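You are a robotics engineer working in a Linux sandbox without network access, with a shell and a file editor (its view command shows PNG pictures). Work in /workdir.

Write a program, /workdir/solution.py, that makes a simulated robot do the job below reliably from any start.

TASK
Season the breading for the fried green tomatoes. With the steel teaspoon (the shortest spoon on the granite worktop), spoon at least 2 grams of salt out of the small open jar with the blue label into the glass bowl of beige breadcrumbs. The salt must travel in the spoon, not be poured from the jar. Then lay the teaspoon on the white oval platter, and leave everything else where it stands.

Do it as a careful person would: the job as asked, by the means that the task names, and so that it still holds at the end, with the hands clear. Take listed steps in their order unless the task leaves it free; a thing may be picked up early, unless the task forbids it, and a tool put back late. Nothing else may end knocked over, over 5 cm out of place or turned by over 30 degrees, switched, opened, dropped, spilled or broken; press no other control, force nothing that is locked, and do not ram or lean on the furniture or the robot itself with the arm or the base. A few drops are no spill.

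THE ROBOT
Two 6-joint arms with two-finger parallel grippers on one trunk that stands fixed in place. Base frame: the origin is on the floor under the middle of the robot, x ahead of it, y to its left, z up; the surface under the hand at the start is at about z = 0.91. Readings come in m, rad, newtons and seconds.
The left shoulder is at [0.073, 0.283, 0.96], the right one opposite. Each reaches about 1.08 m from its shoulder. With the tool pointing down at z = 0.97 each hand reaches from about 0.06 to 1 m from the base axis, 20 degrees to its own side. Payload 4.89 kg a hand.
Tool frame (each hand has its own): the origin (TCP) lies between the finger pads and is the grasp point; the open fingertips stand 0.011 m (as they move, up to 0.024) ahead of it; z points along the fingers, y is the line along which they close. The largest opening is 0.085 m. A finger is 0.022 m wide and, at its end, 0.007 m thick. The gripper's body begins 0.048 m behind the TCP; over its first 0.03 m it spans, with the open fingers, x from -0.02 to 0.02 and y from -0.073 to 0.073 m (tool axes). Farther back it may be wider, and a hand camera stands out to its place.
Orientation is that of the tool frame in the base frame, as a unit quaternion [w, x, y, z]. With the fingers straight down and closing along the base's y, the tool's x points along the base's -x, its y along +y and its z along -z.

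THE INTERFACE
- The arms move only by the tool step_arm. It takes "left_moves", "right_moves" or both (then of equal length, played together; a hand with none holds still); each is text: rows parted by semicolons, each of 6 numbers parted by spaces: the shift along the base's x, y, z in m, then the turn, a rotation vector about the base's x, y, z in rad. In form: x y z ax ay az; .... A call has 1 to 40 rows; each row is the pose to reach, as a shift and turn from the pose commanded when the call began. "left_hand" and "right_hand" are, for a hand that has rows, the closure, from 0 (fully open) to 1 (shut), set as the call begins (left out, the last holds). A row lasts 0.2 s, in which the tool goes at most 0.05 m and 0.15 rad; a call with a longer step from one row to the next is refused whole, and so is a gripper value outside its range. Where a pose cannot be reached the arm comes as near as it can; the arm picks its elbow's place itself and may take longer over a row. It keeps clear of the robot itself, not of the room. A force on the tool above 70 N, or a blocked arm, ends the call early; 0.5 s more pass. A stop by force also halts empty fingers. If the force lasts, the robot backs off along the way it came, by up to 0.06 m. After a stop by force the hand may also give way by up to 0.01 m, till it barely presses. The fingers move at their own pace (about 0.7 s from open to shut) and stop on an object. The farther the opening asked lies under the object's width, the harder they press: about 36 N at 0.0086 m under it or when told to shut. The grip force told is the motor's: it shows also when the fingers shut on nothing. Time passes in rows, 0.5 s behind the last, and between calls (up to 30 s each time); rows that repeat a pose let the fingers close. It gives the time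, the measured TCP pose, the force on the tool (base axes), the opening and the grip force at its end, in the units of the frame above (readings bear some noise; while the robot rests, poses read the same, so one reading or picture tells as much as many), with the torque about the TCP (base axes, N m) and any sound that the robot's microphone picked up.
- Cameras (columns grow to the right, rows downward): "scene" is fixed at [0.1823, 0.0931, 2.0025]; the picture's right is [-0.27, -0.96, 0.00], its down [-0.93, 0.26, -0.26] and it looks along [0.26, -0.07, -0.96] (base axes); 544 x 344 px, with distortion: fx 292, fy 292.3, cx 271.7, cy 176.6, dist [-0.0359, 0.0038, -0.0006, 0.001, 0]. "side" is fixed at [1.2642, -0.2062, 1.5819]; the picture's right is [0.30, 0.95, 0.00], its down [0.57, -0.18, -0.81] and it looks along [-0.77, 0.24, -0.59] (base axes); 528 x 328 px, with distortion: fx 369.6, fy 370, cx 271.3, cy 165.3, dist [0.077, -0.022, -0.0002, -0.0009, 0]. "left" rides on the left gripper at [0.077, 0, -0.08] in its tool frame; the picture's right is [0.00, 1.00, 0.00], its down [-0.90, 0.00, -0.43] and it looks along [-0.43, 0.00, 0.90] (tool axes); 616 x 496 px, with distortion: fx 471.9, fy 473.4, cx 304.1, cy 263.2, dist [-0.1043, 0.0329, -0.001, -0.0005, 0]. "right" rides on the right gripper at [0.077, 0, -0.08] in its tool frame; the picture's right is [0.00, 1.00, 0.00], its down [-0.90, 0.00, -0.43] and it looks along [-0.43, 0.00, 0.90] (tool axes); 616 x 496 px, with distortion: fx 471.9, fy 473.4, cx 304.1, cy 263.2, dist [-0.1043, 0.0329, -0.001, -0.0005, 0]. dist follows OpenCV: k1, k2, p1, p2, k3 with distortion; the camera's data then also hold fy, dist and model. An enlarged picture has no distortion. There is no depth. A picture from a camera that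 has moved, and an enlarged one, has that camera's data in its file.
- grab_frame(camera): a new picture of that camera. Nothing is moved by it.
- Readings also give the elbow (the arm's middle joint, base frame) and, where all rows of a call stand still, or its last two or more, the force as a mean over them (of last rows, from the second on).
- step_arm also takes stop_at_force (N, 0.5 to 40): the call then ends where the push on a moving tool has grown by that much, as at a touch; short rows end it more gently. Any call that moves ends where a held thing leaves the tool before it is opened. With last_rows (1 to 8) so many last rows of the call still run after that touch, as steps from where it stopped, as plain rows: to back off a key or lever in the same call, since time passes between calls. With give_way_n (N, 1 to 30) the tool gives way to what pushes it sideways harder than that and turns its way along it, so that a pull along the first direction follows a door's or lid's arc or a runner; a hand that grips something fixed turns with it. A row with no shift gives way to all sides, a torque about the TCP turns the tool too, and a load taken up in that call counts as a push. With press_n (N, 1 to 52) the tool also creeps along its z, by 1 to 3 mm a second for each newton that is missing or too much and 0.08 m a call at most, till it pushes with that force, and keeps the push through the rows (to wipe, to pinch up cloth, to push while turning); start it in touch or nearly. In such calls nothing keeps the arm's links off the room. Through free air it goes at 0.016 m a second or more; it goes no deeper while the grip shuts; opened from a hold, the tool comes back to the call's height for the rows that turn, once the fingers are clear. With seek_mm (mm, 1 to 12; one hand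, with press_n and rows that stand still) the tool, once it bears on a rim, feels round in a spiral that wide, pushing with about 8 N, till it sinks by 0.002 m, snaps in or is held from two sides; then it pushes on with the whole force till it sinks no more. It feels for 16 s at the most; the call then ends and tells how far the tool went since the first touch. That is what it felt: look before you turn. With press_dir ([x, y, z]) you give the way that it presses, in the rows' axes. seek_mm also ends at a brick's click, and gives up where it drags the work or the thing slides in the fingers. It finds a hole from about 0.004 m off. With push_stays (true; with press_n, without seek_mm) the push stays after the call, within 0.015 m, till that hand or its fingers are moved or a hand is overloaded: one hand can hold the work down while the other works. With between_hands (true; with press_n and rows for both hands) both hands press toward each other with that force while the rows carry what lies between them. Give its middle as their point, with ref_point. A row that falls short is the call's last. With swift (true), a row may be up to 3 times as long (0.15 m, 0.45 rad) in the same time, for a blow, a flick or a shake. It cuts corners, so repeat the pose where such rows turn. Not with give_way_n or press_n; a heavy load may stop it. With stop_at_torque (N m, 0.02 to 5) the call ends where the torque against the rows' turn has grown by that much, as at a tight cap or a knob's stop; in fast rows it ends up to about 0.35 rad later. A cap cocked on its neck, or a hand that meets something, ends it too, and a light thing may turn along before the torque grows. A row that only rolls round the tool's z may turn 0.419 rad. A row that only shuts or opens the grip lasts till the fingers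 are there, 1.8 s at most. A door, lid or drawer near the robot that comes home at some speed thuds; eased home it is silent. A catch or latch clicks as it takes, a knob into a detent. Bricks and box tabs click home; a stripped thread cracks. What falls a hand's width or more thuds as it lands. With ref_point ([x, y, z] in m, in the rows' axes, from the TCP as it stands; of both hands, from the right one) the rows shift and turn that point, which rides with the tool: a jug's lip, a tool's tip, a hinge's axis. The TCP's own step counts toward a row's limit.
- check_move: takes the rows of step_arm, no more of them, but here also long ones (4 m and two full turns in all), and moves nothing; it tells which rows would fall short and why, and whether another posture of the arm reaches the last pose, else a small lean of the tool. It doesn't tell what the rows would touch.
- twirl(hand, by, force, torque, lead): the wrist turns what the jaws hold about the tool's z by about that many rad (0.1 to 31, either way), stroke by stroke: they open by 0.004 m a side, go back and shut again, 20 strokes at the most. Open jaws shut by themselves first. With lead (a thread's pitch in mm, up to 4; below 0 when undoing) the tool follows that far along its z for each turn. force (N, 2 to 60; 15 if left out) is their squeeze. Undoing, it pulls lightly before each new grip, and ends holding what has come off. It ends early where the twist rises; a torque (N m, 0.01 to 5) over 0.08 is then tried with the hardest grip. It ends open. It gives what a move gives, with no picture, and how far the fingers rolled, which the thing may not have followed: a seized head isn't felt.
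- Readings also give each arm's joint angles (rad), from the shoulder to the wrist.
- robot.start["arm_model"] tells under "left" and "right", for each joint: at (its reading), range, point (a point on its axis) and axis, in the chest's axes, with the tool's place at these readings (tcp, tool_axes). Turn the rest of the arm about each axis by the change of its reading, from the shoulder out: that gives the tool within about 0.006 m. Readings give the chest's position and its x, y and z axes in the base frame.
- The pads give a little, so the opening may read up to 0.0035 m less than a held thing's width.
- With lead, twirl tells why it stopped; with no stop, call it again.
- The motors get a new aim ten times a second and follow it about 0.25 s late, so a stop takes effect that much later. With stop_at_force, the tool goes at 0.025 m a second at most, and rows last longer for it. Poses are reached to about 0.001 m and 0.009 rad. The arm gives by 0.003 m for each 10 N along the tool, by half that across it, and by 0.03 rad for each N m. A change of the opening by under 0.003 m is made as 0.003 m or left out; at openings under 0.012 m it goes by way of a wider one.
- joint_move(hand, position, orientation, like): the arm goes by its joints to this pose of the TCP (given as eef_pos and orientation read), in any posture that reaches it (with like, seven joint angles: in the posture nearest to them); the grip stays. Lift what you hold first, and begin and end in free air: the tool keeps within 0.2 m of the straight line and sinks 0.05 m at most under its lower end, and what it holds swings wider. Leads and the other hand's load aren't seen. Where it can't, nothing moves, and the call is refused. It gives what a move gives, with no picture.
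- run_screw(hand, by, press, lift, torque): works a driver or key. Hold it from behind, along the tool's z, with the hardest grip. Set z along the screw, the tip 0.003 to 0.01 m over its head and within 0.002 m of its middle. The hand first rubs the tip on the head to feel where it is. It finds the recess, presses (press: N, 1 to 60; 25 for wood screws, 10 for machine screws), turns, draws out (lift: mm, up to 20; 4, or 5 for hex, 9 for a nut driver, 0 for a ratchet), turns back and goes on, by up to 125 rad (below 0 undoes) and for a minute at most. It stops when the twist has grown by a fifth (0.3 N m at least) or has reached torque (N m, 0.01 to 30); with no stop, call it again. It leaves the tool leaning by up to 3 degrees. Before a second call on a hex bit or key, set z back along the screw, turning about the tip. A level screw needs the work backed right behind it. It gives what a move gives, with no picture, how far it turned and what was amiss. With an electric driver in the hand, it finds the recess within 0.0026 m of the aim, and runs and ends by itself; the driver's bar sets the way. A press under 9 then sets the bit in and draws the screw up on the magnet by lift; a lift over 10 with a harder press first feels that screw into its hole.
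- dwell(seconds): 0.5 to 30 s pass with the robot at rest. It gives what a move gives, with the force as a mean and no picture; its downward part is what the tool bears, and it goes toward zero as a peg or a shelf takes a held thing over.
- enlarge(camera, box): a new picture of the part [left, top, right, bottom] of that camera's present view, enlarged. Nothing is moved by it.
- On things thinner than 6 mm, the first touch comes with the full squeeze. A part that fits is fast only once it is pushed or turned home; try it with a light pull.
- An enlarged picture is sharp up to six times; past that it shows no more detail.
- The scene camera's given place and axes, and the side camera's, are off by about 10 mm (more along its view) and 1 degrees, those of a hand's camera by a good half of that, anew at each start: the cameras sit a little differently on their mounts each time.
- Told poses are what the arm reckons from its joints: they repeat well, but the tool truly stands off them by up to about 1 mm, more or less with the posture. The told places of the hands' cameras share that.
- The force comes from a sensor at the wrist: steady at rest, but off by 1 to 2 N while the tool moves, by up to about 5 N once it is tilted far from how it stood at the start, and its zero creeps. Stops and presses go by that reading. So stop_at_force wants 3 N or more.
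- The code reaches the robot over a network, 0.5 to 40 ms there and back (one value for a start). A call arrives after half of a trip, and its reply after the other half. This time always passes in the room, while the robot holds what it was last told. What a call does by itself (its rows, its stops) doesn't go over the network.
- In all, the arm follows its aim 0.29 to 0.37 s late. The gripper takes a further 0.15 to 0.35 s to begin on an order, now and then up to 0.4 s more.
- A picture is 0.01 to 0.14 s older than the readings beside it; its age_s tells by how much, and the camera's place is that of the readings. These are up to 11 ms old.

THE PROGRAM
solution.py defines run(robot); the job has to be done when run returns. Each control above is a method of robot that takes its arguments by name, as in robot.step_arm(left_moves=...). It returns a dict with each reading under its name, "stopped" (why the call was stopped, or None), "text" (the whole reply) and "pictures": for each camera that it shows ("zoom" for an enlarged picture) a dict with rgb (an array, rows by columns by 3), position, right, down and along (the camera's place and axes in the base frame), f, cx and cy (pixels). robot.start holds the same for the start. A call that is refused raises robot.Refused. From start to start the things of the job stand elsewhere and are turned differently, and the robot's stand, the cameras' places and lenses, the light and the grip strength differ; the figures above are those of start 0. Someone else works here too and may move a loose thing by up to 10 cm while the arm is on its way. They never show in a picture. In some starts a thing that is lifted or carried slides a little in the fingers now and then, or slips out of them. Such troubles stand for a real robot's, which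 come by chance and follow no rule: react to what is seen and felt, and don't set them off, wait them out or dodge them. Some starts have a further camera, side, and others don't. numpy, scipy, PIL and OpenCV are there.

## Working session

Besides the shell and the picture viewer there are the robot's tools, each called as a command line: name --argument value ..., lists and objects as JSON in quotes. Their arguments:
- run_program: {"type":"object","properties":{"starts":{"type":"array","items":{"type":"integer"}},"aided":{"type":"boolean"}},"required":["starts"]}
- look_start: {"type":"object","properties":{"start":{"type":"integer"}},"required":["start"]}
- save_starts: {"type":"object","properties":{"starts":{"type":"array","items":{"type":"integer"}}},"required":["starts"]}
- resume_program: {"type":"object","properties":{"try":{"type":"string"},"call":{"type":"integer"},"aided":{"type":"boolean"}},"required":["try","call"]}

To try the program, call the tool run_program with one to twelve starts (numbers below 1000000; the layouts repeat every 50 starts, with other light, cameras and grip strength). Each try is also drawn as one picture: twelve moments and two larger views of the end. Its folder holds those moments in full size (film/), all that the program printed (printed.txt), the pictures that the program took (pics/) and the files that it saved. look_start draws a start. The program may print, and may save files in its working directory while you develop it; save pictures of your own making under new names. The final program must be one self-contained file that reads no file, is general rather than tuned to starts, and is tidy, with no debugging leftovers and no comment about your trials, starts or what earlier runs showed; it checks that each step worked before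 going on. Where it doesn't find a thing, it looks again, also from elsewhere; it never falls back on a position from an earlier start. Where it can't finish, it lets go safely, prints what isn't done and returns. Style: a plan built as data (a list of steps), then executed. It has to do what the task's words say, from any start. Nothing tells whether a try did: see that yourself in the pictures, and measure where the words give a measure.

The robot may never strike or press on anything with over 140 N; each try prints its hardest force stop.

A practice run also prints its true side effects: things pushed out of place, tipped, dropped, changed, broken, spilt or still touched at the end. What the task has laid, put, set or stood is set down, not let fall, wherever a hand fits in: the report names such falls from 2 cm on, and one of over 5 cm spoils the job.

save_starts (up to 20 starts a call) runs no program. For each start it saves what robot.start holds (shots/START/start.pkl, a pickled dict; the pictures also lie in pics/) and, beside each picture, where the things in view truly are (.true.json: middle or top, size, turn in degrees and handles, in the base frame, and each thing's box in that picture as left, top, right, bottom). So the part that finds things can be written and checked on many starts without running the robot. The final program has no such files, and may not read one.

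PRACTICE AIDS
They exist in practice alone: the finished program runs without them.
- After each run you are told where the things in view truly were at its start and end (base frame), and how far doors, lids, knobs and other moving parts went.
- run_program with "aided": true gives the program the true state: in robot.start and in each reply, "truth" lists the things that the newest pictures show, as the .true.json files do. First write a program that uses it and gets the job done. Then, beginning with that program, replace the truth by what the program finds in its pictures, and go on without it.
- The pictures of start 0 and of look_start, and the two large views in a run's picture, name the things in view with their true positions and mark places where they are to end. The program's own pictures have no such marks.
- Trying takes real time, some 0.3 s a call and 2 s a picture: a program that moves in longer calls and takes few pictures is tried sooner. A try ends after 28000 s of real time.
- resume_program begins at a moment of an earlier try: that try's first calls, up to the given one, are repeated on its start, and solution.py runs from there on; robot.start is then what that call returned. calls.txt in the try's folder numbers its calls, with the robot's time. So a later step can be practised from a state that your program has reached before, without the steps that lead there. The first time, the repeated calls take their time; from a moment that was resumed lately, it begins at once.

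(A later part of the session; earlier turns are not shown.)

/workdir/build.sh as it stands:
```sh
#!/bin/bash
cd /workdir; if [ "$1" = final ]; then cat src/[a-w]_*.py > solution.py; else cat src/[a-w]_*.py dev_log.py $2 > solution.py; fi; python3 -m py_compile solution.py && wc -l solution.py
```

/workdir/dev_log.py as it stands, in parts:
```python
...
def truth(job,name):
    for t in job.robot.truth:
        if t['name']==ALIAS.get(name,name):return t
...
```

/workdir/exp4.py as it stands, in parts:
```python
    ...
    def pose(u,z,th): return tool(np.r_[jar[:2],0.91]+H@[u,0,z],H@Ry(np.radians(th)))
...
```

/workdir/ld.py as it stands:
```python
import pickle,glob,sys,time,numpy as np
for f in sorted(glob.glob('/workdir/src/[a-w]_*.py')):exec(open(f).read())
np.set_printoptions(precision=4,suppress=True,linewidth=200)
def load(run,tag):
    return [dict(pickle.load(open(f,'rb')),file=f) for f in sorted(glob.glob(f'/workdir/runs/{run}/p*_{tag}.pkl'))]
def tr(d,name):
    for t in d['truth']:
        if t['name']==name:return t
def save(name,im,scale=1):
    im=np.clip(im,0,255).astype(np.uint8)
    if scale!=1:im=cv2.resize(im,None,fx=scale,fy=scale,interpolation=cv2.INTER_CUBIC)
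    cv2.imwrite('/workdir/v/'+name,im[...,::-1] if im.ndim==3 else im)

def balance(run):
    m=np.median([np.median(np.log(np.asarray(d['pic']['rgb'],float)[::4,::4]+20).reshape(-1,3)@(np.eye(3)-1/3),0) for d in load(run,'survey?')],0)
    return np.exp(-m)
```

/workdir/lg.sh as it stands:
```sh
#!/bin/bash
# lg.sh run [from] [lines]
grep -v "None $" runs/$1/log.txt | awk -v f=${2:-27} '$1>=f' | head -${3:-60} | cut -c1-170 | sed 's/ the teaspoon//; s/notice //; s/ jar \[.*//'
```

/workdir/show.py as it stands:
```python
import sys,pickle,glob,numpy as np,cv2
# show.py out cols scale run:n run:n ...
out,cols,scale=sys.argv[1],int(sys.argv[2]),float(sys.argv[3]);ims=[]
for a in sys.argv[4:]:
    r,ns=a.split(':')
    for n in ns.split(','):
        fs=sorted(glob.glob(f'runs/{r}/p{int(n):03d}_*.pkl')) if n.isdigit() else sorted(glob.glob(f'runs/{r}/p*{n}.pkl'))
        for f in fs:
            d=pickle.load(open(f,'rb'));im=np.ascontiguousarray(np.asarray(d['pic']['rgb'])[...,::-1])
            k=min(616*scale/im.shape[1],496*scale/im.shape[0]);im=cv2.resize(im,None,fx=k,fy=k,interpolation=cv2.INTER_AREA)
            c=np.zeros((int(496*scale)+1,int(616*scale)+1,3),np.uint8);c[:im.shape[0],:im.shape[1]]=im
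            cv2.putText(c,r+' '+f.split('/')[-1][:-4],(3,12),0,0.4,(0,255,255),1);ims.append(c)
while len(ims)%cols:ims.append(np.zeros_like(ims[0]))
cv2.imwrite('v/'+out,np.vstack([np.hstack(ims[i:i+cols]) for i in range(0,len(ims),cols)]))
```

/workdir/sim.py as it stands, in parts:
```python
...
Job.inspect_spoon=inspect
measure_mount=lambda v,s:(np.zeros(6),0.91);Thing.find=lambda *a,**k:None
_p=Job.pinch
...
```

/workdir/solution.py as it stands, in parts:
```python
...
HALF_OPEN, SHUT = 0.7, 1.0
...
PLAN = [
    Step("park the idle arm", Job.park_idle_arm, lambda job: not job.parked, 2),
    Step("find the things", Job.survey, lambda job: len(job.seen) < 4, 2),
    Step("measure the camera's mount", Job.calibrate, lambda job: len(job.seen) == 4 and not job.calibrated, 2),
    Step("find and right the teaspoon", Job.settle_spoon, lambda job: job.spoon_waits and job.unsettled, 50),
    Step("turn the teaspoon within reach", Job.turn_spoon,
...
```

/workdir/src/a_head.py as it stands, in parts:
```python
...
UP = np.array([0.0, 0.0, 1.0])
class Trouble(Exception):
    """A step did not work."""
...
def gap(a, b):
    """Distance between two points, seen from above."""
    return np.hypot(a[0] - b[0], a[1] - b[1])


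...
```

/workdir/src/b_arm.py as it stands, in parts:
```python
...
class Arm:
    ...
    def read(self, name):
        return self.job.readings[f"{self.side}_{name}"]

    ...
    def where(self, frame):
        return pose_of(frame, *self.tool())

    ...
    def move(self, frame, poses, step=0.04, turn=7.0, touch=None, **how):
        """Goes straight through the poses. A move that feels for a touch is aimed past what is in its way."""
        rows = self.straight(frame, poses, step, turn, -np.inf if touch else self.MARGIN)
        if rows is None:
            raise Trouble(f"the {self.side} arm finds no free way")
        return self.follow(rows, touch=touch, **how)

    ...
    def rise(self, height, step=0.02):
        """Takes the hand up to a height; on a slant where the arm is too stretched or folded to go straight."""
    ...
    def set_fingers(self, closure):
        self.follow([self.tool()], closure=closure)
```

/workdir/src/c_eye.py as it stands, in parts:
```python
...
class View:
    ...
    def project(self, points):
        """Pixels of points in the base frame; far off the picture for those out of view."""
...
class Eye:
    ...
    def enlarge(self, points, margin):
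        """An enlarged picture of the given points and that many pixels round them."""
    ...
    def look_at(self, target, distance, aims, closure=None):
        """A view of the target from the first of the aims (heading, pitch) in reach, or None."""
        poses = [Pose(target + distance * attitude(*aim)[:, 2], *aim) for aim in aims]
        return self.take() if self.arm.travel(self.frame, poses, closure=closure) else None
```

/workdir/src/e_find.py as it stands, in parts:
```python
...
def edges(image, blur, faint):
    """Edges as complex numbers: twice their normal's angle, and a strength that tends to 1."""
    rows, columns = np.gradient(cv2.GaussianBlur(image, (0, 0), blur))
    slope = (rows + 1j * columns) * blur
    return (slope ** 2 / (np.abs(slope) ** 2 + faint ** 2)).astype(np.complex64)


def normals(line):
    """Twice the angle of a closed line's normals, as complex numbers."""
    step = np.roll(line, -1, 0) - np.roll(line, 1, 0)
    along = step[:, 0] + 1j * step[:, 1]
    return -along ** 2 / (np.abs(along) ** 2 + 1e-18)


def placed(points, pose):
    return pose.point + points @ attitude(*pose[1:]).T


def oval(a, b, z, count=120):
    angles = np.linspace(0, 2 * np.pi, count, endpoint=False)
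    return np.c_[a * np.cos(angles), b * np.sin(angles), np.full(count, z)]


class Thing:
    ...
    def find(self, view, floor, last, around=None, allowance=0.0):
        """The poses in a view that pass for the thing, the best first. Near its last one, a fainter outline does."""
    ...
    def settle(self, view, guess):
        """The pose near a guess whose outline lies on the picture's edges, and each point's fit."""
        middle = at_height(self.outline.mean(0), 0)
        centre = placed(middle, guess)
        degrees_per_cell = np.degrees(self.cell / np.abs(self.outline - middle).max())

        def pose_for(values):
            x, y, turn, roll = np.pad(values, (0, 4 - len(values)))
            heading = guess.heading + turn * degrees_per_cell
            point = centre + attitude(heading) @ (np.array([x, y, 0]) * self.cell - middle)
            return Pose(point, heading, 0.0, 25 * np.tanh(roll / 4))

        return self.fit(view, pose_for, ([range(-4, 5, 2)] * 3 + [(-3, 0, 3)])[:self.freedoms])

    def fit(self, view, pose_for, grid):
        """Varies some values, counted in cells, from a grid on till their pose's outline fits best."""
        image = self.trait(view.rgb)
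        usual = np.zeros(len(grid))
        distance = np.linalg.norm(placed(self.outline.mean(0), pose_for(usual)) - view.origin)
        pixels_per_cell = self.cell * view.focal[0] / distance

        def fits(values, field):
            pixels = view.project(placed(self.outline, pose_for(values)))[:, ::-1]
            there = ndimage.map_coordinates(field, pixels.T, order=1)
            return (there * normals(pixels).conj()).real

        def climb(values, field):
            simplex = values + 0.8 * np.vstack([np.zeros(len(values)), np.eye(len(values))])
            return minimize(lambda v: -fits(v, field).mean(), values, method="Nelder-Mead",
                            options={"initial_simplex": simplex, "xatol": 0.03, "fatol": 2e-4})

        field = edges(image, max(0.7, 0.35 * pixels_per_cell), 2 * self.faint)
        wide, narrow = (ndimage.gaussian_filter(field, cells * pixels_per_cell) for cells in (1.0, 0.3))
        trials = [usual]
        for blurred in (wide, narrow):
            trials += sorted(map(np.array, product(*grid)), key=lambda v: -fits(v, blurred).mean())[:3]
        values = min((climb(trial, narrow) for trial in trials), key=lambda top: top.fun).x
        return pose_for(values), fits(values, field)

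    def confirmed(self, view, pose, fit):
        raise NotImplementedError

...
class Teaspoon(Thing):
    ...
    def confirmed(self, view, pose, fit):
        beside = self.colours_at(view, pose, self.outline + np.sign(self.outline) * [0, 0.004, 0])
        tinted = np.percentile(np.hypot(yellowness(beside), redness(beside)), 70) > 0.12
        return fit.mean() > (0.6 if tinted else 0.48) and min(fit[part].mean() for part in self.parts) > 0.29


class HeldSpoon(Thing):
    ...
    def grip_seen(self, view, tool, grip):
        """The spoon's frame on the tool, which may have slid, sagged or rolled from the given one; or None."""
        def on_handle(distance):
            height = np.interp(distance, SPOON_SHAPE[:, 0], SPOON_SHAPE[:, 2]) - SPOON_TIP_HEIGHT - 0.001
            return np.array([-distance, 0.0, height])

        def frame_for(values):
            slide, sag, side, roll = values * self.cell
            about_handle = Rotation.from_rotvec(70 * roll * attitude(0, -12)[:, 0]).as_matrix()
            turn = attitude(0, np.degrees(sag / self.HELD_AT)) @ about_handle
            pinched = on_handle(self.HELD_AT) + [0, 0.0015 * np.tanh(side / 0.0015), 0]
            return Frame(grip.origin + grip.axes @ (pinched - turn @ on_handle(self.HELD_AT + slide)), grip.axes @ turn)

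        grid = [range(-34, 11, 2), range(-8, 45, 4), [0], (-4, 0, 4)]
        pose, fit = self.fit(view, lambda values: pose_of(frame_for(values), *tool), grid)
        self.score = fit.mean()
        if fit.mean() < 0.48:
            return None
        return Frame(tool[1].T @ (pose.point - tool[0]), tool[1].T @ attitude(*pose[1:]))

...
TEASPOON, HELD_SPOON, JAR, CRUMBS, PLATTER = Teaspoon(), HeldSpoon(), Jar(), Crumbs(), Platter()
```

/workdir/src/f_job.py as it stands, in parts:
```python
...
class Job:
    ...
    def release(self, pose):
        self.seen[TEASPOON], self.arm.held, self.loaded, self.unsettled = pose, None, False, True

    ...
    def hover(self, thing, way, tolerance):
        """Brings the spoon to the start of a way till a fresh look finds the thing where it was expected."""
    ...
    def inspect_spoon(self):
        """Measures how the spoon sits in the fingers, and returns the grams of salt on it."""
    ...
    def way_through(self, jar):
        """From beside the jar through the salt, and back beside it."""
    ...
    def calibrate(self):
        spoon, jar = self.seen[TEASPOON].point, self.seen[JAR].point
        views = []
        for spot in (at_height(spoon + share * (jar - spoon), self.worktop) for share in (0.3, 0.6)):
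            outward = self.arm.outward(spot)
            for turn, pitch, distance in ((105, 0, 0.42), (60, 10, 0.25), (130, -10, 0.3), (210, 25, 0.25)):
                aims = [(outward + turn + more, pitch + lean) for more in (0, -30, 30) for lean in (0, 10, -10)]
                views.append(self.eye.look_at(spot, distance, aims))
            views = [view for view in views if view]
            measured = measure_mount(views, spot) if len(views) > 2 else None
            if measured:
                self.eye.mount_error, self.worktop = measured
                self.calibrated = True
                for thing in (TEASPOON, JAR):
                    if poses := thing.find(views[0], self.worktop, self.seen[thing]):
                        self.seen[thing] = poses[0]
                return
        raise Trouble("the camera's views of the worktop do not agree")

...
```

```bash
cd /workdir && export OMP_NUM_THREADS=1; python3 - <<'EOF'
p='src/f_job.py';s=open(p).read()
s=s.replace('''                    if poses := thing.find(views[0], self.worktop, self.seen[thing]):
                        self.seen[thing] = poses[0]
''','''                    last = self.seen[thing]
                    poses = thing.find(views[0], self.worktop, last, last.point)
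                    self.seen[thing] = next((pose for pose in poses if gap(pose.point, last.point) < 0.03), last)
''')
open(p,'w').write(s)
s=open('sim.py').read()
s=s.replace("Thing.find=lambda *a,**k:None","Thing.find=lambda *a,**k:[]")
open('sim.py','w').write(s)
EOF
./build.sh dev; sed -n 80,120p sim.py
```

```text
1277 solution.py
        if moved:
            k=list(T)[r.choice([0,1,2,2,3,3])];T[k]=T[k]._replace(point=T[k].point+ahead(r.uniform(0,360))*r.uniform(0.04,0.1))
        o=placed(TEASPOON.outline,T[TEASPOON]);pl=lambda x:np.linalg.norm(((x-T[PLATTER].point)@attitude(T[PLATTER].heading))[...,:2]/PLATTER_AXES,axis=-1).min()
        if min(gap(x,T[JAR].point) for x in o)>0.05 and pl(o)>1.1 and pl(T[JAR].point)>1.22 and o[:,0].min()>0.2 and T[JAR].point[0]<0.6:return T,r
def one(a):
    seed,moved=a;T,r=make(seed,moved);desc=' '.join('%s(%.2f,%.2f,%.0f)'%(k.name[:4],*v.point[:2],v.heading) for k,v in T.items());S=Sim(seed,T,r,seed%2);out=io.StringIO()
    with contextlib.redirect_stdout(out):
        try:run(S)
        except Exception as e:import traceback;print('CRASH',traceback.format_exc()[-300:])
    L=[l for l in out.getvalue().splitlines() if not any(w in l for w in('slipped','shifted','At least','lies on'))]+[l for l in S.log if l!='slip']
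    return seed,desc,L,S.t
if __name__=='__main__':
    a,b,m=map(int,sys.argv[1:4]);n=0
    with Pool(2) as P:
        for seed,desc,L,t in P.imap(one,[(s,m) for s in range(a,b)]):
            if L:n+=1;print(seed,desc,'t=%d'%t,'\n    ',' | '.join(f'{c}x '+l.replace('While trying to ','').replace(' the teaspoon','')[:200 if 'CRASH' in l else 75] for l,c in collections.Counter(L).items()),flush=True)
    print(n,'of',b-a)
```

run_program --starts '[0,2,3,5,9,17]' --aided true

```text
start 0: the program ran to its end; ended at 314 s after 222 calls; force stops 0; side effects: none; picture: runs/029_start0/film.png
truly, at the start (base frame, m): teaspoon middle [0.299, -0.152, 0.917], turned -45.0 degrees; salt jar middle [0.372, 0.016, 0.942], turned 170.0 degrees; crumb bowl middle [0.821, 0.134, 0.956], turned -90.0 degrees; serving platter middle [0.32, 0.25, 0.924], turned -90.0 degrees; green tomato slice middle [0.544, 0.353, 0.92], turned -121.0 degrees; green tomato slice middle [0.554, 0.274, 0.92], turned -168.0 degrees; green tomato slice middle [0.543, 0.194, 0.92], turned 145.0 degrees; baking tray middle [0.591, 0.224, 0.922], turned -92.0 degrees; paper towel middle [0.591, 0.223, 0.914], its own corners [[0.484, 0.402, 0.915], [0.474, 0.05, 0.914], [0.698, 0.044, 0.914], [0.708, 0.396, 0.914]], 100% lying open; green tomato slice middle [0.653, 0.343, 0.92], turned 51.0 degrees; salt jar cap middle [0.57, -0.2, 0.918], turned -90.0 degrees; green tomato slice middle [0.663, 0.257, 0.92], turned 4.0 degrees; green tomato slice middle [0.55, 0.109, 0.92], turned 98.0 degrees; green tomato slice middle [0.666, 0.185, 0.921], turned -43.0 degrees; dredging fork middle [0.505, 0.6, 0.921], turned -86.0 degrees; green tomato slice middle [0.656, 0.109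, 0.92], turned -90.0 degrees
truly, at the end (base frame, m): teaspoon middle [0.32, 0.247, 0.923], turned 90.0 degrees; salt jar middle [0.371, 0.021, 0.942], turned 171.0 degrees; crumb bowl middle [0.821, 0.134, 0.956], turned -90.0 degrees; serving platter middle [0.32, 0.25, 0.924], turned -90.0 degrees; green tomato slice middle [0.543, 0.194, 0.92], turned 145.0 degrees; green tomato slice middle [0.554, 0.274, 0.92], turned -168.0 degrees; green tomato slice middle [0.55, 0.109, 0.92], turned 98.0 degrees; green tomato slice middle [0.544, 0.353, 0.92], turned -121.0 degrees; baking tray middle [0.591, 0.224, 0.922], turned -92.0 degrees; paper towel middle [0.591, 0.223, 0.914], its own corners [[0.484, 0.402, 0.915], [0.474, 0.05, 0.914], [0.698, 0.044, 0.914], [0.708, 0.396, 0.914]], 100% lying open
STOP 45  [ 0.28 -0.13  1.04]
While trying to take the teaspoon: the teaspoon slipped out of the fingers.
STOP 64  [ 0.27 -0.12  1.02]
While trying to take the teaspoon: the teaspoon slipped out of the fingers.
STOP 154  [ 0.28 -0.13  1.01]
While trying to take the teaspoon: the teaspoon slipped out of the fingers.
At least 4.8 g of salt went into the breadcrumbs.
The teaspoon lies on the platter.
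take settle take settle take fill(2.1) empty put settle take settle take fill(2.4) empty lay

start 2: the program ran to its end; ended at 152 s after 93 calls; force stops 0; side effects: none; picture: runs/029_start2/film.png
truly, at the start (base frame, m): teaspoon middle [0.402, -0.3, 0.917], turned 15.0 degrees; salt jar middle [0.474, -0.079, 0.942], turned 144.0 degrees; crumb bowl middle [0.871, 0.084, 0.956], turned -90.0 degrees; serving platter middle [0.37, 0.2, 0.924], turned -90.0 degrees; salt jar cap middle [0.62, -0.25, 0.918], turned -90.0 degrees; glass lid middle [0.87, -0.287, 1.093], turned -109.0 degrees; electric skillet middle [0.868, -0.281, 0.992], turned -90.0 degrees; green tomato slice middle [0.6, 0.059, 0.92], turned 98.0 degrees; bamboo board middle [0.845, -0.294, 0.919], turned -90.0 degrees; green tomato slice middle [0.706, 0.059, 0.92], turned -90.0 degrees; green tomato slice middle [0.593, 0.144, 0.92], turned 145.0 degrees; dial thermometer middle [0.943, -0.209, 1.029], turned 169.0 degrees; green tomato slice middle [0.604, 0.224, 0.92], turned -168.0 degrees; baking tray middle [0.641, 0.174, 0.922], turned -92.0 degrees; paper towel middle [0.641, 0.173, 0.914], its own corners [[0.534, 0.352, 0.915], [0.524, 0.0, 0.914], [0.748, -0.006, 0.914], [0.758, 0.346, 0.914]], 100% lying open; green tomato slice middle [0.594, 0.303, 0.92], turned -121.0 degrees
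truly, at the end (base frame, m): teaspoon middle [0.37, 0.2, 0.923], turned 90.0 degrees; salt jar middle [0.478, -0.068, 0.942], turned 145.0 degrees; crumb bowl middle [0.871, 0.084, 0.956], turned -90.0 degrees; serving platter middle [0.37, 0.2, 0.924], turned -90.0 degrees; green tomato slice middle [0.593, 0.144, 0.92], turned 145.0 degrees; green tomato slice middle [0.604, 0.224, 0.92], turned -168.0 degrees; green tomato slice middle [0.6, 0.059, 0.92], turned 98.0 degrees; green tomato slice middle [0.594, 0.303, 0.92], turned -121.0 degrees; baking tray middle [0.641, 0.174, 0.922], turned -92.0 degrees; paper towel middle [0.641, 0.173, 0.914], its own corners [[0.534, 0.352, 0.915], [0.524, 0.0, 0.914], [0.748, -0.006, 0.914], [0.758, 0.346, 0.914]], 100% lying open
truly, parts that move: second utensil unit drawer slides from 0 (shut) to 495 (open) mm: 0 at the start, 0 to 0 on the way, 0 at the end
At least 3.2 g of salt went into the breadcrumbs.
The teaspoon lies on the platter.
take fill(2.4) empty fill(1.9) empty lay

start 3: the program ran to its end; ended at 154 s after 95 calls; force stops 0; side effects: none; picture: runs/029_start3/film.png
truly, at the start (base frame, m): teaspoon middle [0.343, -0.228, 0.917], turned -166.0 degrees; salt jar middle [0.392, 0.018, 0.942], turned 169.0 degrees; crumb bowl middle [0.821, 0.134, 0.956], turned -90.0 degrees; serving platter middle [0.32, 0.25, 0.924], turned -90.0 degrees; green tomato slice middle [0.543, 0.194, 0.92], turned 145.0 degrees; green tomato slice middle [0.554, 0.274, 0.92], turned -168.0 degrees; baking tray middle [0.591, 0.224, 0.922], turned -92.0 degrees; paper towel middle [0.591, 0.223, 0.914], its own corners [[0.484, 0.402, 0.915], [0.474, 0.05, 0.914], [0.698, 0.044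, 0.914], [0.708, 0.396, 0.914]], 100% lying open; green tomato slice middle [0.544, 0.353, 0.92], turned -121.0 degrees; green tomato slice middle [0.55, 0.109, 0.92], turned 98.0 degrees; green tomato slice middle [0.663, 0.257, 0.92], turned 4.0 degrees; salt jar cap middle [0.57, -0.2, 0.918], turned -90.0 degrees; green tomato slice middle [0.666, 0.185, 0.921], turned -43.0 degrees; green tomato slice middle [0.653, 0.343, 0.92], turned 51.0 degrees; green tomato slice middle [0.656, 0.109, 0.92], turned -90.0 degrees; glass lid middle [0.82, -0.237, 1.093], turned -109.0 degrees
truly, at the end (base frame, m): teaspoon middle [0.321, 0.25, 0.923], turned 90.0 degrees; salt jar middle [0.393, 0.028, 0.942], turned 170.0 degrees; crumb bowl middle [0.821, 0.134, 0.956], turned -90.0 degrees; serving platter middle [0.32, 0.25, 0.924], turned -90.0 degrees; green tomato slice middle [0.543, 0.194, 0.92], turned 145.0 degrees; green tomato slice middle [0.554, 0.274, 0.92], turned -168.0 degrees; green tomato slice middle [0.55, 0.109, 0.92], turned 98.0 degrees; green tomato slice middle [0.544, 0.353, 0.92], turned -121.0 degrees; baking tray middle [0.591, 0.224, 0.922], turned -92.0 degrees; paper towel middle [0.591, 0.223, 0.914], its own corners [[0.484, 0.402, 0.915], [0.474, 0.05, 0.914], [0.698, 0.044, 0.914], [0.708, 0.396, 0.914]], 100% lying open
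At least 4.1 g of salt went into the breadcrumbs.
The teaspoon lies on the platter.
take fill(2.4) empty fill(2.4) empty lay

start 5: the program ran to its end; ended at 322 s after 225 calls; force stops 0; side effects: none; picture: runs/029_start5/film.png
truly, at the start (base frame, m): teaspoon middle [0.292, -0.09, 0.917], turned 36.0 degrees; salt jar middle [0.433, 0.028, 0.942], turned -99.0 degrees; crumb bowl middle [0.821, 0.184, 0.956], turned -90.0 degrees; serving platter middle [0.32, 0.3, 0.924], turned -90.0 degrees; salt jar cap middle [0.57, -0.15, 0.918], turned -90.0 degrees; glass lid middle [0.82, -0.187, 1.093], turned -109.0 degrees; electric skillet middle [0.818, -0.181, 0.992], turned -90.0 degrees; green tomato slice middle [0.543, 0.244, 0.92], turned 145.0 degrees; green tomato slice middle [0.554, 0.324, 0.92], turned -168.0 degrees; baking tray middle [0.591, 0.274, 0.922], turned -92.0 degrees; paper towel middle [0.591, 0.273, 0.914], its own corners [[0.484, 0.452, 0.915], [0.474, 0.1, 0.914], [0.698, 0.094, 0.914], [0.708, 0.446, 0.914]], 100% lying open; bamboo board middle [0.795, -0.193, 0.919], turned -90.0 degrees; green tomato slice middle [0.544, 0.403, 0.92], turned -121.0 degrees; green tomato slice middle [0.55, 0.159, 0.92], turned 98.0 degrees; green tomato slice middle [0.663, 0.307, 0.92], turned 4.0 degrees; green tomato slice middle [0.666, 0.235, 0.921], turned -43.0 degrees
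truly, at the end (base frame, m): teaspoon middle [0.319, 0.3, 0.923], turned 89.0 degrees; salt jar middle [0.436, 0.032, 0.942], turned -96.0 degrees; crumb bowl middle [0.821, 0.184, 0.956], turned -90.0 degrees; serving platter middle [0.32, 0.3, 0.924], turned -90.0 degrees; green tomato slice middle [0.543, 0.244, 0.92], turned 145.0 degrees; green tomato slice middle [0.554, 0.324, 0.92], turned -168.0 degrees; green tomato slice middle [0.55, 0.159, 0.92], turned 98.0 degrees; green tomato slice middle [0.544, 0.403, 0.92], turned -121.0 degrees; baking tray middle [0.591, 0.274, 0.922], turned -92.0 degrees; paper towel middle [0.591, 0.273, 0.914], its own corners [[0.484, 0.452, 0.915], [0.474, 0.1, 0.914], [0.698, 0.094, 0.914], [0.708, 0.446, 0.914]], 100% lying open
STOP 43  [ 0.27 -0.1   1.02]
While trying to take the teaspoon: the teaspoon slipped out of the fingers.
STOP 128  [ 0.46 -0.03  1.04]
While trying to fill the teaspoon with salt: the teaspoon slipped out of the fingers.
While trying to take the teaspoon: the teaspoon has moved.
At least 2.7 g of salt went into the breadcrumbs.
The teaspoon lies on the platter.
take settle take fill(2.1) empty put settle take fill(0.4) settle take take put settle take fill(0.7) empty lay

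start 9: the program ran to its end; ended at 156 s after 100 calls; force stops 0; side effects: none; picture: runs/029_start9/film.png
truly, at the start (base frame, m): teaspoon middle [0.297, -0.046, 0.917], turned -5.0 degrees; salt jar middle [0.465, 0.009, 0.942], turned 7.0 degrees; crumb bowl middle [0.821, 0.184, 0.956], turned -90.0 degrees; serving platter middle [0.29, 0.25, 0.924], turned 86.0 degrees; salt jar cap middle [0.57, -0.15, 0.918], turned -90.0 degrees; green tomato slice middle [0.543, 0.244, 0.92], turned 145.0 degrees; green tomato slice middle [0.554, 0.324, 0.92], turned -168.0 degrees; green tomato slice middle [0.544, 0.403, 0.92], turned -121.0 degrees; baking tray middle [0.591, 0.274, 0.922], turned -92.0 degrees; green tomato slice middle [0.55, 0.159, 0.92], turned 98.0 degrees; paper towel middle [0.591, 0.273, 0.914], its own corners [[0.484, 0.452, 0.915], [0.474, 0.1, 0.914], [0.698, 0.094, 0.914], [0.708, 0.446, 0.914]], 100% lying open; glass lid middle [0.82, -0.187, 1.093], turned -109.0 degrees; green tomato slice middle [0.663, 0.307, 0.92], turned 4.0 degrees; green tomato slice middle [0.653, 0.393, 0.92], turned 51.0 degrees; green tomato slice middle [0.666, 0.235, 0.921], turned -43.0 degrees; green tomato slice middle [0.656, 0.16, 0.92], turned -90.0 degrees
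truly, at the end (base frame, m): teaspoon middle [0.288, 0.247, 0.923], turned 86.0 degrees; salt jar middle [0.467, 0.013, 0.942], turned 6.0 degrees; crumb bowl middle [0.821, 0.184, 0.956], turned -90.0 degrees; serving platter middle [0.29, 0.25, 0.924], turned 86.0 degrees; green tomato slice middle [0.543, 0.244, 0.92], turned 145.0 degrees; green tomato slice middle [0.55, 0.159, 0.92], turned 98.0 degrees; green tomato slice middle [0.554, 0.324, 0.92], turned -168.0 degrees
At least 2.9 g of salt went into the breadcrumbs.
The teaspoon lies on the platter.
take fill(2.4) empty fill(0.8) empty lay

start 17: the program ran to its end; ended at 193 s after 125 calls; force stops 0; side effects: none; picture: runs/029_start17/film.png
truly, at the start (base frame, m): teaspoon middle [0.299, -0.288, 0.917], turned -27.0 degrees; salt jar middle [0.403, -0.107, 0.942], turned -178.0 degrees; crumb bowl middle [0.821, 0.084, 0.956], turned -90.0 degrees; serving platter middle [0.32, 0.2, 0.924], turned -90.0 degrees; salt jar cap middle [0.57, -0.25, 0.918], turned -90.0 degrees; green tomato slice middle [0.554, 0.224, 0.92], turned -168.0 degrees; green tomato slice middle [0.543, 0.144, 0.92], turned 145.0 degrees; baking tray middle [0.591, 0.174, 0.922], turned -92.0 degrees; paper towel middle [0.591, 0.173, 0.914], its own corners [[0.484, 0.352, 0.915], [0.474, 0.0, 0.914], [0.698, -0.006, 0.914], [0.708, 0.346, 0.914]], 100% lying open; glass lid middle [0.82, -0.287, 1.093], turned -109.0 degrees; green tomato slice middle [0.544, 0.303, 0.92], turned -121.0 degrees; green tomato slice middle [0.55, 0.059, 0.92], turned 98.0 degrees; green tomato slice middle [0.663, 0.207, 0.92], turned 4.0 degrees; green tomato slice middle [0.666, 0.135, 0.921],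 turned -43.0 degrees; electric skillet middle [0.818, -0.281, 0.992], turned -90.0 degrees; green tomato slice middle [0.653, 0.293, 0.92], turned 51.0 degrees
truly, at the end (base frame, m): teaspoon middle [0.321, 0.198, 0.923], turned 90.0 degrees; salt jar middle [0.402, -0.103, 0.942], turned -178.0 degrees; crumb bowl middle [0.821, 0.084, 0.956], turned -90.0 degrees; serving platter middle [0.32, 0.2, 0.924], turned -90.0 degrees; green tomato slice middle [0.543, 0.144, 0.92], turned 145.0 degrees; green tomato slice middle [0.554, 0.224, 0.92], turned -168.0 degrees; green tomato slice middle [0.55, 0.059, 0.92], turned 98.0 degrees; green tomato slice middle [0.544, 0.303, 0.92], turned -121.0 degrees; baking tray middle [0.591, 0.174, 0.922], turned -92.0 degrees; paper towel middle [0.591, 0.173, 0.914], its own corners [[0.484, 0.352, 0.915], [0.474, 0.0, 0.914], [0.698, -0.006, 0.914], [0.708, 0.346, 0.914]], 100% lying open
At least 3.8 g of salt went into the breadcrumbs.
The teaspoon lies on the platter.
take fill(1.8) empty put settle take fill(2.4) empty lay
```

```bash
cd /workdir && ./lg.sh 029_start5 100 60; grep held runs/029_start2/log.txt | cut -c1-110; grep held runs/029_start9/log.txt | cut -c1-110; awk '$1>=118 && $1<=130' runs/029_start5/w.txt
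```

```text
102 == find and right t=150
106 teaspoon ([0.346, -0.051, 0.919], 36) [-0.5, -0.9, 0.3, 'tilt', 0, 0]
106 == take t=152
109 teaspoon ([0.346, -0.051, 0.919], 36) [-0.6, 0.2, -0.1, 'tilt', 0, -8]
112 teaspoon ([0.347, -0.051, 0.919], 36) [-0.2, -0.0, -0.1, 'tilt', 0, -3]
122 held [ 0.8  0.1 -1.4] score 0.84 g 0.00 w 0.0072 41.8 err [-0.1 -0.7 -0.6] tilt 0 vs 1.0
122 == fill with salt t=177
125 salt jar ([0.433, 0.03, 0.91], 0) [-0.7, 0.6]
126 held [ 0.6  0.  -1. ] score 0.88 g 0.36 w 0.0072 41.4 err [-0.4  0.3 -0.7] tilt 1 vs -0.1
128 !! Dropped('the teaspoon slipped out of the fingers')
128 == find and right t=184
132 teaspoon ([0.425, 0.045, 0.919], 118) [3.1, -5.4, 2.6, 'tilt', 5, 3]
132 == take t=186
135 salt jar ([0.433, 0.03, 0.91], 0) [-0.4, -0.4]
135 teaspoon ([0.418, 0.062, 0.919], 115) [-6.2, 11.0, 0.4, 'tilt', 5, -6]
135 !! Trouble('the teaspoon has moved')
135 == take t=194
138 salt jar ([0.433, 0.03, 0.91], 0) [-0.4, -0.3]
138 teaspoon ([0.42, 0.057, 0.919], 116) [-3.6, 5.7, 0.6, 'tilt', 5, -12]
141 salt jar ([0.432, 0.029, 0.91], 0) [-0.5, -0.5]
141 teaspoon ([0.416, 0.059, 0.919], 118) [-5.7, 9.0, 2.7, 'tilt', 5, 7]
151 held [0. 0. 0.] score 0.88 g 0.00 w 0.0017 34.8 err [-11.1   0.2  54.5] tilt 6 vs 0.0
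151 == put down for a new grip t=214
160 == find and right t=228
164 teaspoon ([0.337, -0.064, 0.919], 35) [0.1, -1.1, 0.8, 'tilt', 18, 17]
167 teaspoon ([0.337, -0.063, 0.919], 35) [0.4, -0.1, 0.7, 'tilt', 18, 16]
174 == take t=250
179 teaspoon ([0.336, -0.062, 0.919], 35) [-0.2, 0.5, 0.5, 'tilt', 5, 0]
182 teaspoon ([0.336, -0.062, 0.919], 35) [0.1, 0.6, 0.6, 'tilt', 5, 3]
192 held [ 0.3  0.6 -1.3] score 0.87 g 0.00 w 0.0072 41.7 err [-0.3  0.2 -0.8] tilt 5 vs 1.0
192 == fill with salt t=270
195 salt jar ([0.432, 0.03, 0.91], 0) [0.1, -0.1]
196 held [ 0.2  0.7 -1.6] score 0.77 g 0.00 w 0.0072 42.1 err [-0.4  0.3 -0.1] tilt 3 vs 0.2
199 held [-4.7  0.4 -4.2] score 0.79 g 0.68 w 0.0067 41.4 err [-0.4 -0.1 -0.5] tilt 7 vs -6.8
199 == empty over the breadcrumbs t=282
202 bowl of breadcrumbs ([0.821, 0.185, 0.91], 0) [-0.0, 1.1]
203 held [-12.9   0.3 -10.7] score 0.82 g 1.28 w 0.0065 40.7 err [ 0.3 -0.6  0.8] tilt 4 vs -4.1
208 held [-12.7   0.4 -11. ] score 0.90 g 0.00 w 0.0065 41.1 err [-0.6 -0.2  0.2] tilt 8 vs -7.7
208 == lay on the platter t=298
211 platter ([0.319, 0.3, 0.91], 90) [-0.5, 0.1]
212 held [-21.5   0.2 -14.8] score 0.91 g 0.03 w 0.006 40.6 err [-0.9  0.2  1.5] tilt 3 vs 2.2
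224 platter ([0.319, 0.3, 0.91], 90) [-0.6, 0.3]
225 teaspoon ([0.32, 0.37, 0.925], 89) [-0.0, -0.2, 0.4, 'tilt', 0, -6]
44 held [ 1.3 -0.6 -2.8] score 0.80 g 0.00 w 0.0072 37.9 err [-1.  -0.4 -0.1] tilt 1 vs 2.0 jar [0.474, -0.079
48 held [ 1.  -0.5 -2.6] score 0.89 g 0.00 w 0.0072 37.7 err [-1.2 -1.1 -0.2] tilt 2 vs -0.2 jar [0.474, -0.07
51 held [ 0.8 -0.1 -2.3] score 0.56 g 2.40 w 0.0072 37.3 err [-0.8 -0.5 -0.7] tilt 9 vs -8.1 jar [0.477, -0.07
55 held [ 0.9 -0.3 -2.5] score 0.75 g 2.17 w 0.0072 38.1 err [-0.9 -0.  -0.9] tilt 9 vs -7.7 jar [0.477, -0.07
60 held [ 1.1 -0.2 -3.4] score 0.88 g 0.00 w 0.0072 38.0 err [ 0.1  0.1 -0.9] tilt 9 vs -7.4 jar [0.477, -0.07
64 held [ 1.  -0.2 -3.5] score 0.74 g 0.37 w 0.0072 37.6 err [-0.9 -0.1 -0.9] tilt 2 vs -0.0 jar [0.477, -0.07
67 held [ 0.7 -0.  -4.3] score 0.76 g 1.88 w 0.0072 37.6 err [-1.  -0.9 -0.6] tilt 9 vs -7.5 jar [0.478, -0.06
71 held [ 0.9 -0.1 -4.8] score 0.74 g 0.99 w 0.0072 37.9 err [-0.5  0.3 -0.2] tilt 9 vs -7.9 jar [0.478, -0.06
76 held [ 1.1 -0.  -5.3] score 0.85 g 0.00 w 0.0072 37.6 err [-0.7 -0.1 -0.2] tilt 9 vs -7.7 jar [0.478, -0.06
80 held [ 0.9 -0.1 -5. ] score 0.88 g 0.27 w 0.0072 37.0 err [-0.6 -0.5 -0.8] tilt 2 vs -0.4 jar [0.478, -0.06
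46 held [ 0.3 -0.4 -1.1] score 0.80 g 0.00 w 0.0073 21.8 err [-0.5 -0.1 -1. ] tilt 0 vs 1.2 jar [0.465, 0.009,
50 held [ 0.1 -0.4 -0.7] score 0.80 g 0.00 w 0.0073 21.7 err [-0.9  0.9 -1.4] tilt 2 vs -0.7 jar [0.465, 0.009
53 held [-0.  -0.1 -4.5] score 0.64 g 2.40 w 0.0073 21.9 err [-1.3  0.5 -1. ] tilt 7 vs -5.4 jar [0.467, 0.013
57 held [-0.1  0.  -5.1] score 0.68 g 2.40 w 0.0073 22.1 err [-0.7 -0.1 -1. ] tilt 9 vs -7.5 jar [0.467, 0.013
62 held [ 0.1  0.  -4.8] score 0.81 g 0.00 w 0.0073 21.6 err [-0.3 -0.1 -1.4] tilt 9 vs -8.3 jar [0.467, 0.013
66 held [-3.4 -0.2 -9.4] score 0.83 g 0.31 w 0.0073 21.9 err [-0.6  1.  -1.8] tilt 2 vs 2.8 jar [0.467, 0.013,
69 held [-10.   -0.2 -13.1] score 0.75 g 0.84 w 0.0068 21.6 err [-0.6  1.3 -0.4] tilt 7 vs -5.9 jar [0.467, 0.
73 held [-19.6  -0.2 -21.8] score 0.87 g 0.46 w 0.0065 20.7 err [-1.3 -0.3 -1.3] tilt 2 vs -1.2 jar [0.467, 0.
78 held [-19.7  -0.2 -22.3] score 0.78 g 0.00 w 0.0065 21.2 err [-1.1  0.5 -0.6] tilt 8 vs -7.5 jar [0.467, 0.
87 held [-22.9  -0.3 -23.6] score 0.86 g 0.00 w 0.006 21.2 err [-0.6  0.4 -0.9] tilt 2 vs 1.4 jar [0.467, 0.01
121 t=176.6 take_spoon 0.0072 41.8 [ 0.27  -0.106  1.036] [-0.7, -0.9, -0.2]
124 t=180.8 fill_spoon 0.0072 41.4 [ 0.41  -0.047  1.052] [-0.4, -0.5, -1.7]
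128 t=183.5 fill_spoon 0.0 34.2 [ 0.465 -0.027  1.036] [1.2, -0.4, -0.4]
```

```bash
cd /workdir && export OMP_NUM_THREADS=1; ls runs/029_start5/*.pkl | sed 's/.*\///' | tr '\n' ' '; python3 show.py a.png 5 0.45 029_start2:empty_spoon_held_zoom 029_start9:empty_spoon_held_zoom 029_start5:empty_spoon_held_zoom  029_start5:settle_spoon_zoom
```

```text
p007_survey.pkl p008_survey_zoom.pkl p011_survey.pkl p012_survey_zoom.pkl p015_survey.pkl p019_calibrate.pkl p022_calibrate.pkl p025_calibrate.pkl p028_calibrate.pkl p031_take_spoon.pkl p034_take_spoon.pkl p048_settle_spoon.pkl p049_settle_spoon_zoom.pkl p052_settle_spoon.pkl p064_take_spoon.pkl p067_take_spoon.pkl p077_take_spoon_held_zoom.pkl p080_fill_spoon.pkl p081_fill_spoon_held_zoom.pkl p084_fill_spoon_held_zoom.pkl p087_empty_spoon.pkl p088_empty_spoon_held_zoom.pkl p093_empty_spoon_held_zoom.pkl p105_settle_spoon.pkl p106_settle_spoon_zoom.pkl p109_take_spoon.pkl p112_take_spoon.pkl p122_take_spoon_held_zoom.pkl p125_fill_spoon.pkl p126_fill_spoon_held_zoom.pkl p131_settle_spoon.pkl p132_settle_spoon_zoom.pkl p135_take_spoon.pkl p138_take_spoon.pkl p141_take_spoon.pkl p151_take_spoon_held_zoom.pkl p163_settle_spoon.pkl p164_settle_spoon_zoom.pkl p167_settle_spoon.pkl p179_take_spoon.pkl p182_take_spoon.pkl p192_take_spoon_held_zoom.pkl p195_fill_spoon.pkl p196_fill_spoon_held_zoom.pkl p199_fill_spoon_held_zoom.pkl p202_empty_spoon.pkl p203_empty_spoon_held_zoom.pkl p208_empty_spoon_held_zoom.pkl p211_lay_spoon.pkl p212_lay_spoon_held_zoom.pkl p224_lay_spoon.pkl p225_lay_spoon_zoom.pkl 
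```

View /workdir/v/a.png

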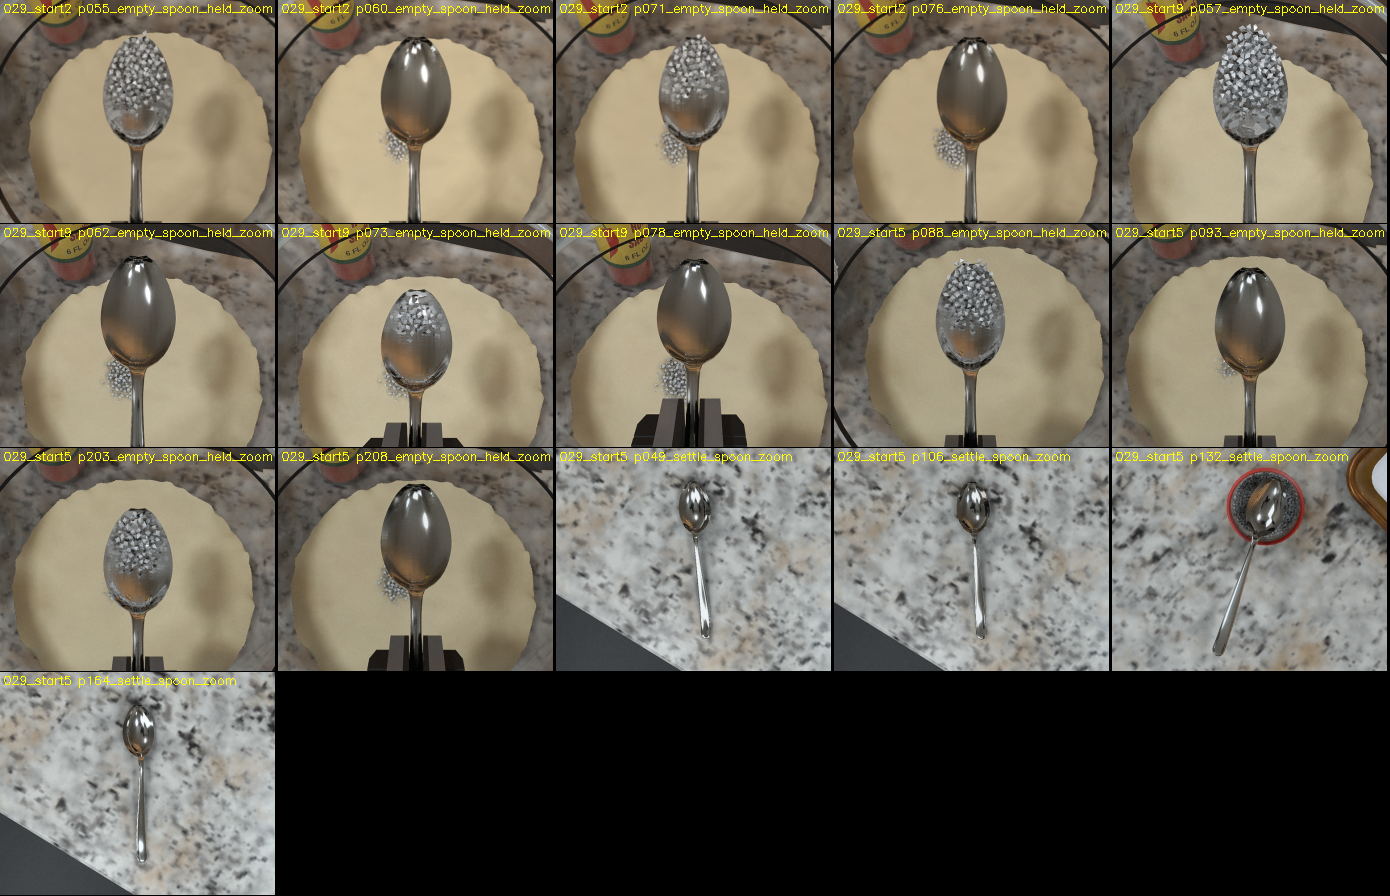

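```bash
cd /workdir && export OMP_NUM_THREADS=1; cat > t44.py <<'EOF'
import glob,re,os
import numpy as np
ev=[];holds=[]
for r in sorted(glob.glob('runs/02[4-9]_*')+glob.glob('runs/0[3-9]*')):
    if not os.path.exists(r+'/w.txt'):continue
    L=[l.split() for l in open(r+'/w.txt')]
    drops={int(l.split()[0]) for l in open(r+'/log.txt') if 'Dropped' in l}
    segs=[];last=-99
    for l in open(r+'/w.txt'):
        m=re.match(r'(\d+) t=([\d.]+) (\w+) ([\d.e-]+) ([\d.]+) \[(.*?)\]',l)
        n,t,tag,w=int(m[1]),float(m[2]),m[3],float(m[4]);p=np.array(m[6].split(),float)
        if not segs or segs[-1][-1][0] in drops or (tag in('take_spoon','turn_spoon') and (segs[-1][-1][2]!=tag or n-segs[-1][-1][0]>6)):segs.append([])
        segs[-1].append((n,t,tag,w,p))
    out=[]
    for s in segs:
        d=s[-1][0] in drops
        path=sum(np.linalg.norm(a[4]-b[4]) for a,b in zip(s,s[1:]))
        out.append(('X' if d else 'o')+('%s/%.0fs/%.2fm/z%.2f'%(s[-1][2][:4],s[-1][1]-s[0][1],path,s[-1][4][2]) if d else ''))
    if any(o[0]=='X' for o in out):print(r[5:],' '.join(out).replace('take/0s/0.00m/',''))
EOF
python3 t44.py; python3 show.py a.png 4 0.55 029_start5:135,138,141,151
```

```text
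025_start14 Xz1.04 o
025_start15 Xz1.03 o
025_start24 Xz1.03 o
026_start0 o Xz1.01 Xz1.01 o Xz1.00 Xz1.02 o Xz1.02 Xz1.01 Xz1.03 Xz1.01 o Xz1.01 o o Xz1.02 o o o o o
026_start11 Xlay_/176s/5.97m/z1.18 Xz1.02 o
026_start14 o o Xfill/3s/0.15m/z1.05 o Xz1.04 o o
026_start24 Xz1.02 o o
026_start8 Xz1.01 o o o
027_start0 Xput_/121s/7.24m/z0.95 o Xz1.02 o Xz1.04 o
027_start14 Xz1.01 Xz1.02 o
027_start8 Xdump/62s/2.74m/z1.21 Xz1.01 Xz1.02 o o o o Xfill/3s/0.08m/z1.05 o o
028_start29 Xput_/38s/1.24m/z0.95 o
028_start58 o Xz1.01 Xz1.03 Xz1.04 o
029_start0 Xz1.04 Xz1.02 o Xz1.01 o
029_start5 Xz1.02 o Xfill/7s/0.21m/z1.04 o o
```

View /workdir/v/a.png

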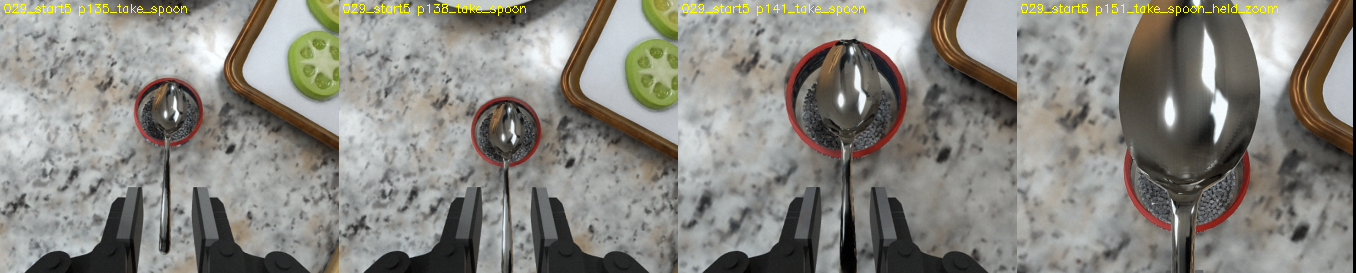

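```bash
cd /workdir && export OMP_NUM_THREADS=1; cp -r src src_bak_029; python3 - <<'EOF'
p='src/e_find.py';s=open(p).read()
old=s[s.index('    def fit(self, view, pose_for, grid):'):s.index('    def confirmed(self, view, pose, fit):\n        raise')]
new='''    def fit(self, views, pose_for, grid):
        """Varies some values, counted in cells, from a grid on till their pose's outline fits the views best."""
        usual = np.zeros(len(grid))
        middle = placed(self.outline.mean(0), pose_for(usual))

        def fields_of(view):
            pixels_per_cell = self.cell * view.focal[0] / np.linalg.norm(middle - view.origin)
            field = edges(self.trait(view.rgb), max(0.7, 0.35 * pixels_per_cell), 2 * self.faint)
            return [ndimage.gaussian_filter(field, cells * pixels_per_cell) for cells in (1.0, 0.3, 0.0)]

        def fits(values, fields):
            points = placed(self.outline, pose_for(values))
            lines = [view.project(points)[:, ::-1] for view in views]
            return np.mean([(ndimage.map_coordinates(field, line.T, order=1) * normals(line).conj()).real
                            for field, line in zip(fields, lines)], 0)

        def climb(values, fields):
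            simplex = values + 0.8 * np.vstack([np.zeros(len(values)), np.eye(len(values))])
            return minimize(lambda v: -fits(v, fields).mean(), values, method="Nelder-Mead",
                            options={"initial_simplex": simplex, "xatol": 0.03, "fatol": 2e-4})

        wide, narrow, sharp = zip(*map(fields_of, views))
        trials = [usual]
        for blurred in (wide, narrow):
            trials += sorted(map(np.array, product(*grid)), key=lambda v: -fits(v, blurred).mean())[:3]
        values = min((climb(trial, narrow) for trial in trials), key=lambda top: top.fun).x
        return pose_for(values), fits(values, sharp)

'''
s=s.replace(old,new).replace("return self.fit(view, pose_for,","return self.fit([view], pose_for,").replace("self.fit(view, lambda","self.fit([view], lambda")
open(p,'w').write(s)
EOF
cat > exp_jar.py <<'EOF'

# ---- experiment: let go during the first stroke, look, stop
import hashlib
def _fill(self):
    self.hover(JAR,self.way_through,0.01);self.inspect_spoon()
    if not self.grip_is_good:raise Trouble('shifted')
    poses=self.way_through(self.seen[JAR])
    t0=[t for t in self.robot.start['truth'] if t['name']=='teaspoon'][0]
    k={15:1,-166:2,-5:3,-27:6}.get(round(t0['yaw']),None) or KS[int(abs(t0['yaw']))%len(KS)]
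    self.dipping=True;self.arm.move(self.held,poses[:k+1],step=0.028,turn=8)
    pose=self.arm.where(self.held);self.release(pose);self.arm.set_fingers(HALF_OPEN);self.arm.rise(self.worktop+0.2);self.dipping=False
    self.robot.tag='injar';jar=self.seen[JAR].point;spot=jar+0.07*UP
    outward=self.arm.outward(spot)
    for turn,pitch,dist in ((120,0,0.3),(210,25,0.28),(120,-25,0.28)):
        aims=[(outward+turn+more,pitch+lean) for more in (0,-30,30) for lean in (0,10,-10)]
        v=self.eye.look_at(spot,dist,aims,closure=OPEN)
        if v:self.eye.enlarge(placed(oval(0.12,0.12,0.07),self.seen[JAR]),0)
    t=truth(self,'teaspoon');print('k',k,'released',np.round(pose.point-jar,3),np.round(pose[1:]),'now',np.round(np.array(t['centre'])-jar,3),t['yaw'],t['tilt'],{a:b for a,b in t.items() if a not in('name','centre','yaw','tilt','box')})
    raise SystemExit
KS=[1,2,10,13,15,17]
def _f2(job):job.robot.tag='fill_spoon';_fill(job)
PLAN[:]=[s._replace(action=_f2) if s.name.startswith('fill') else s for s in PLAN]
_run2=run
def run(robot):
    try:_run2(robot)
    except SystemExit:pass
EOF
./build.sh dev exp_jar.py
```

```text
1306 solution.py
```

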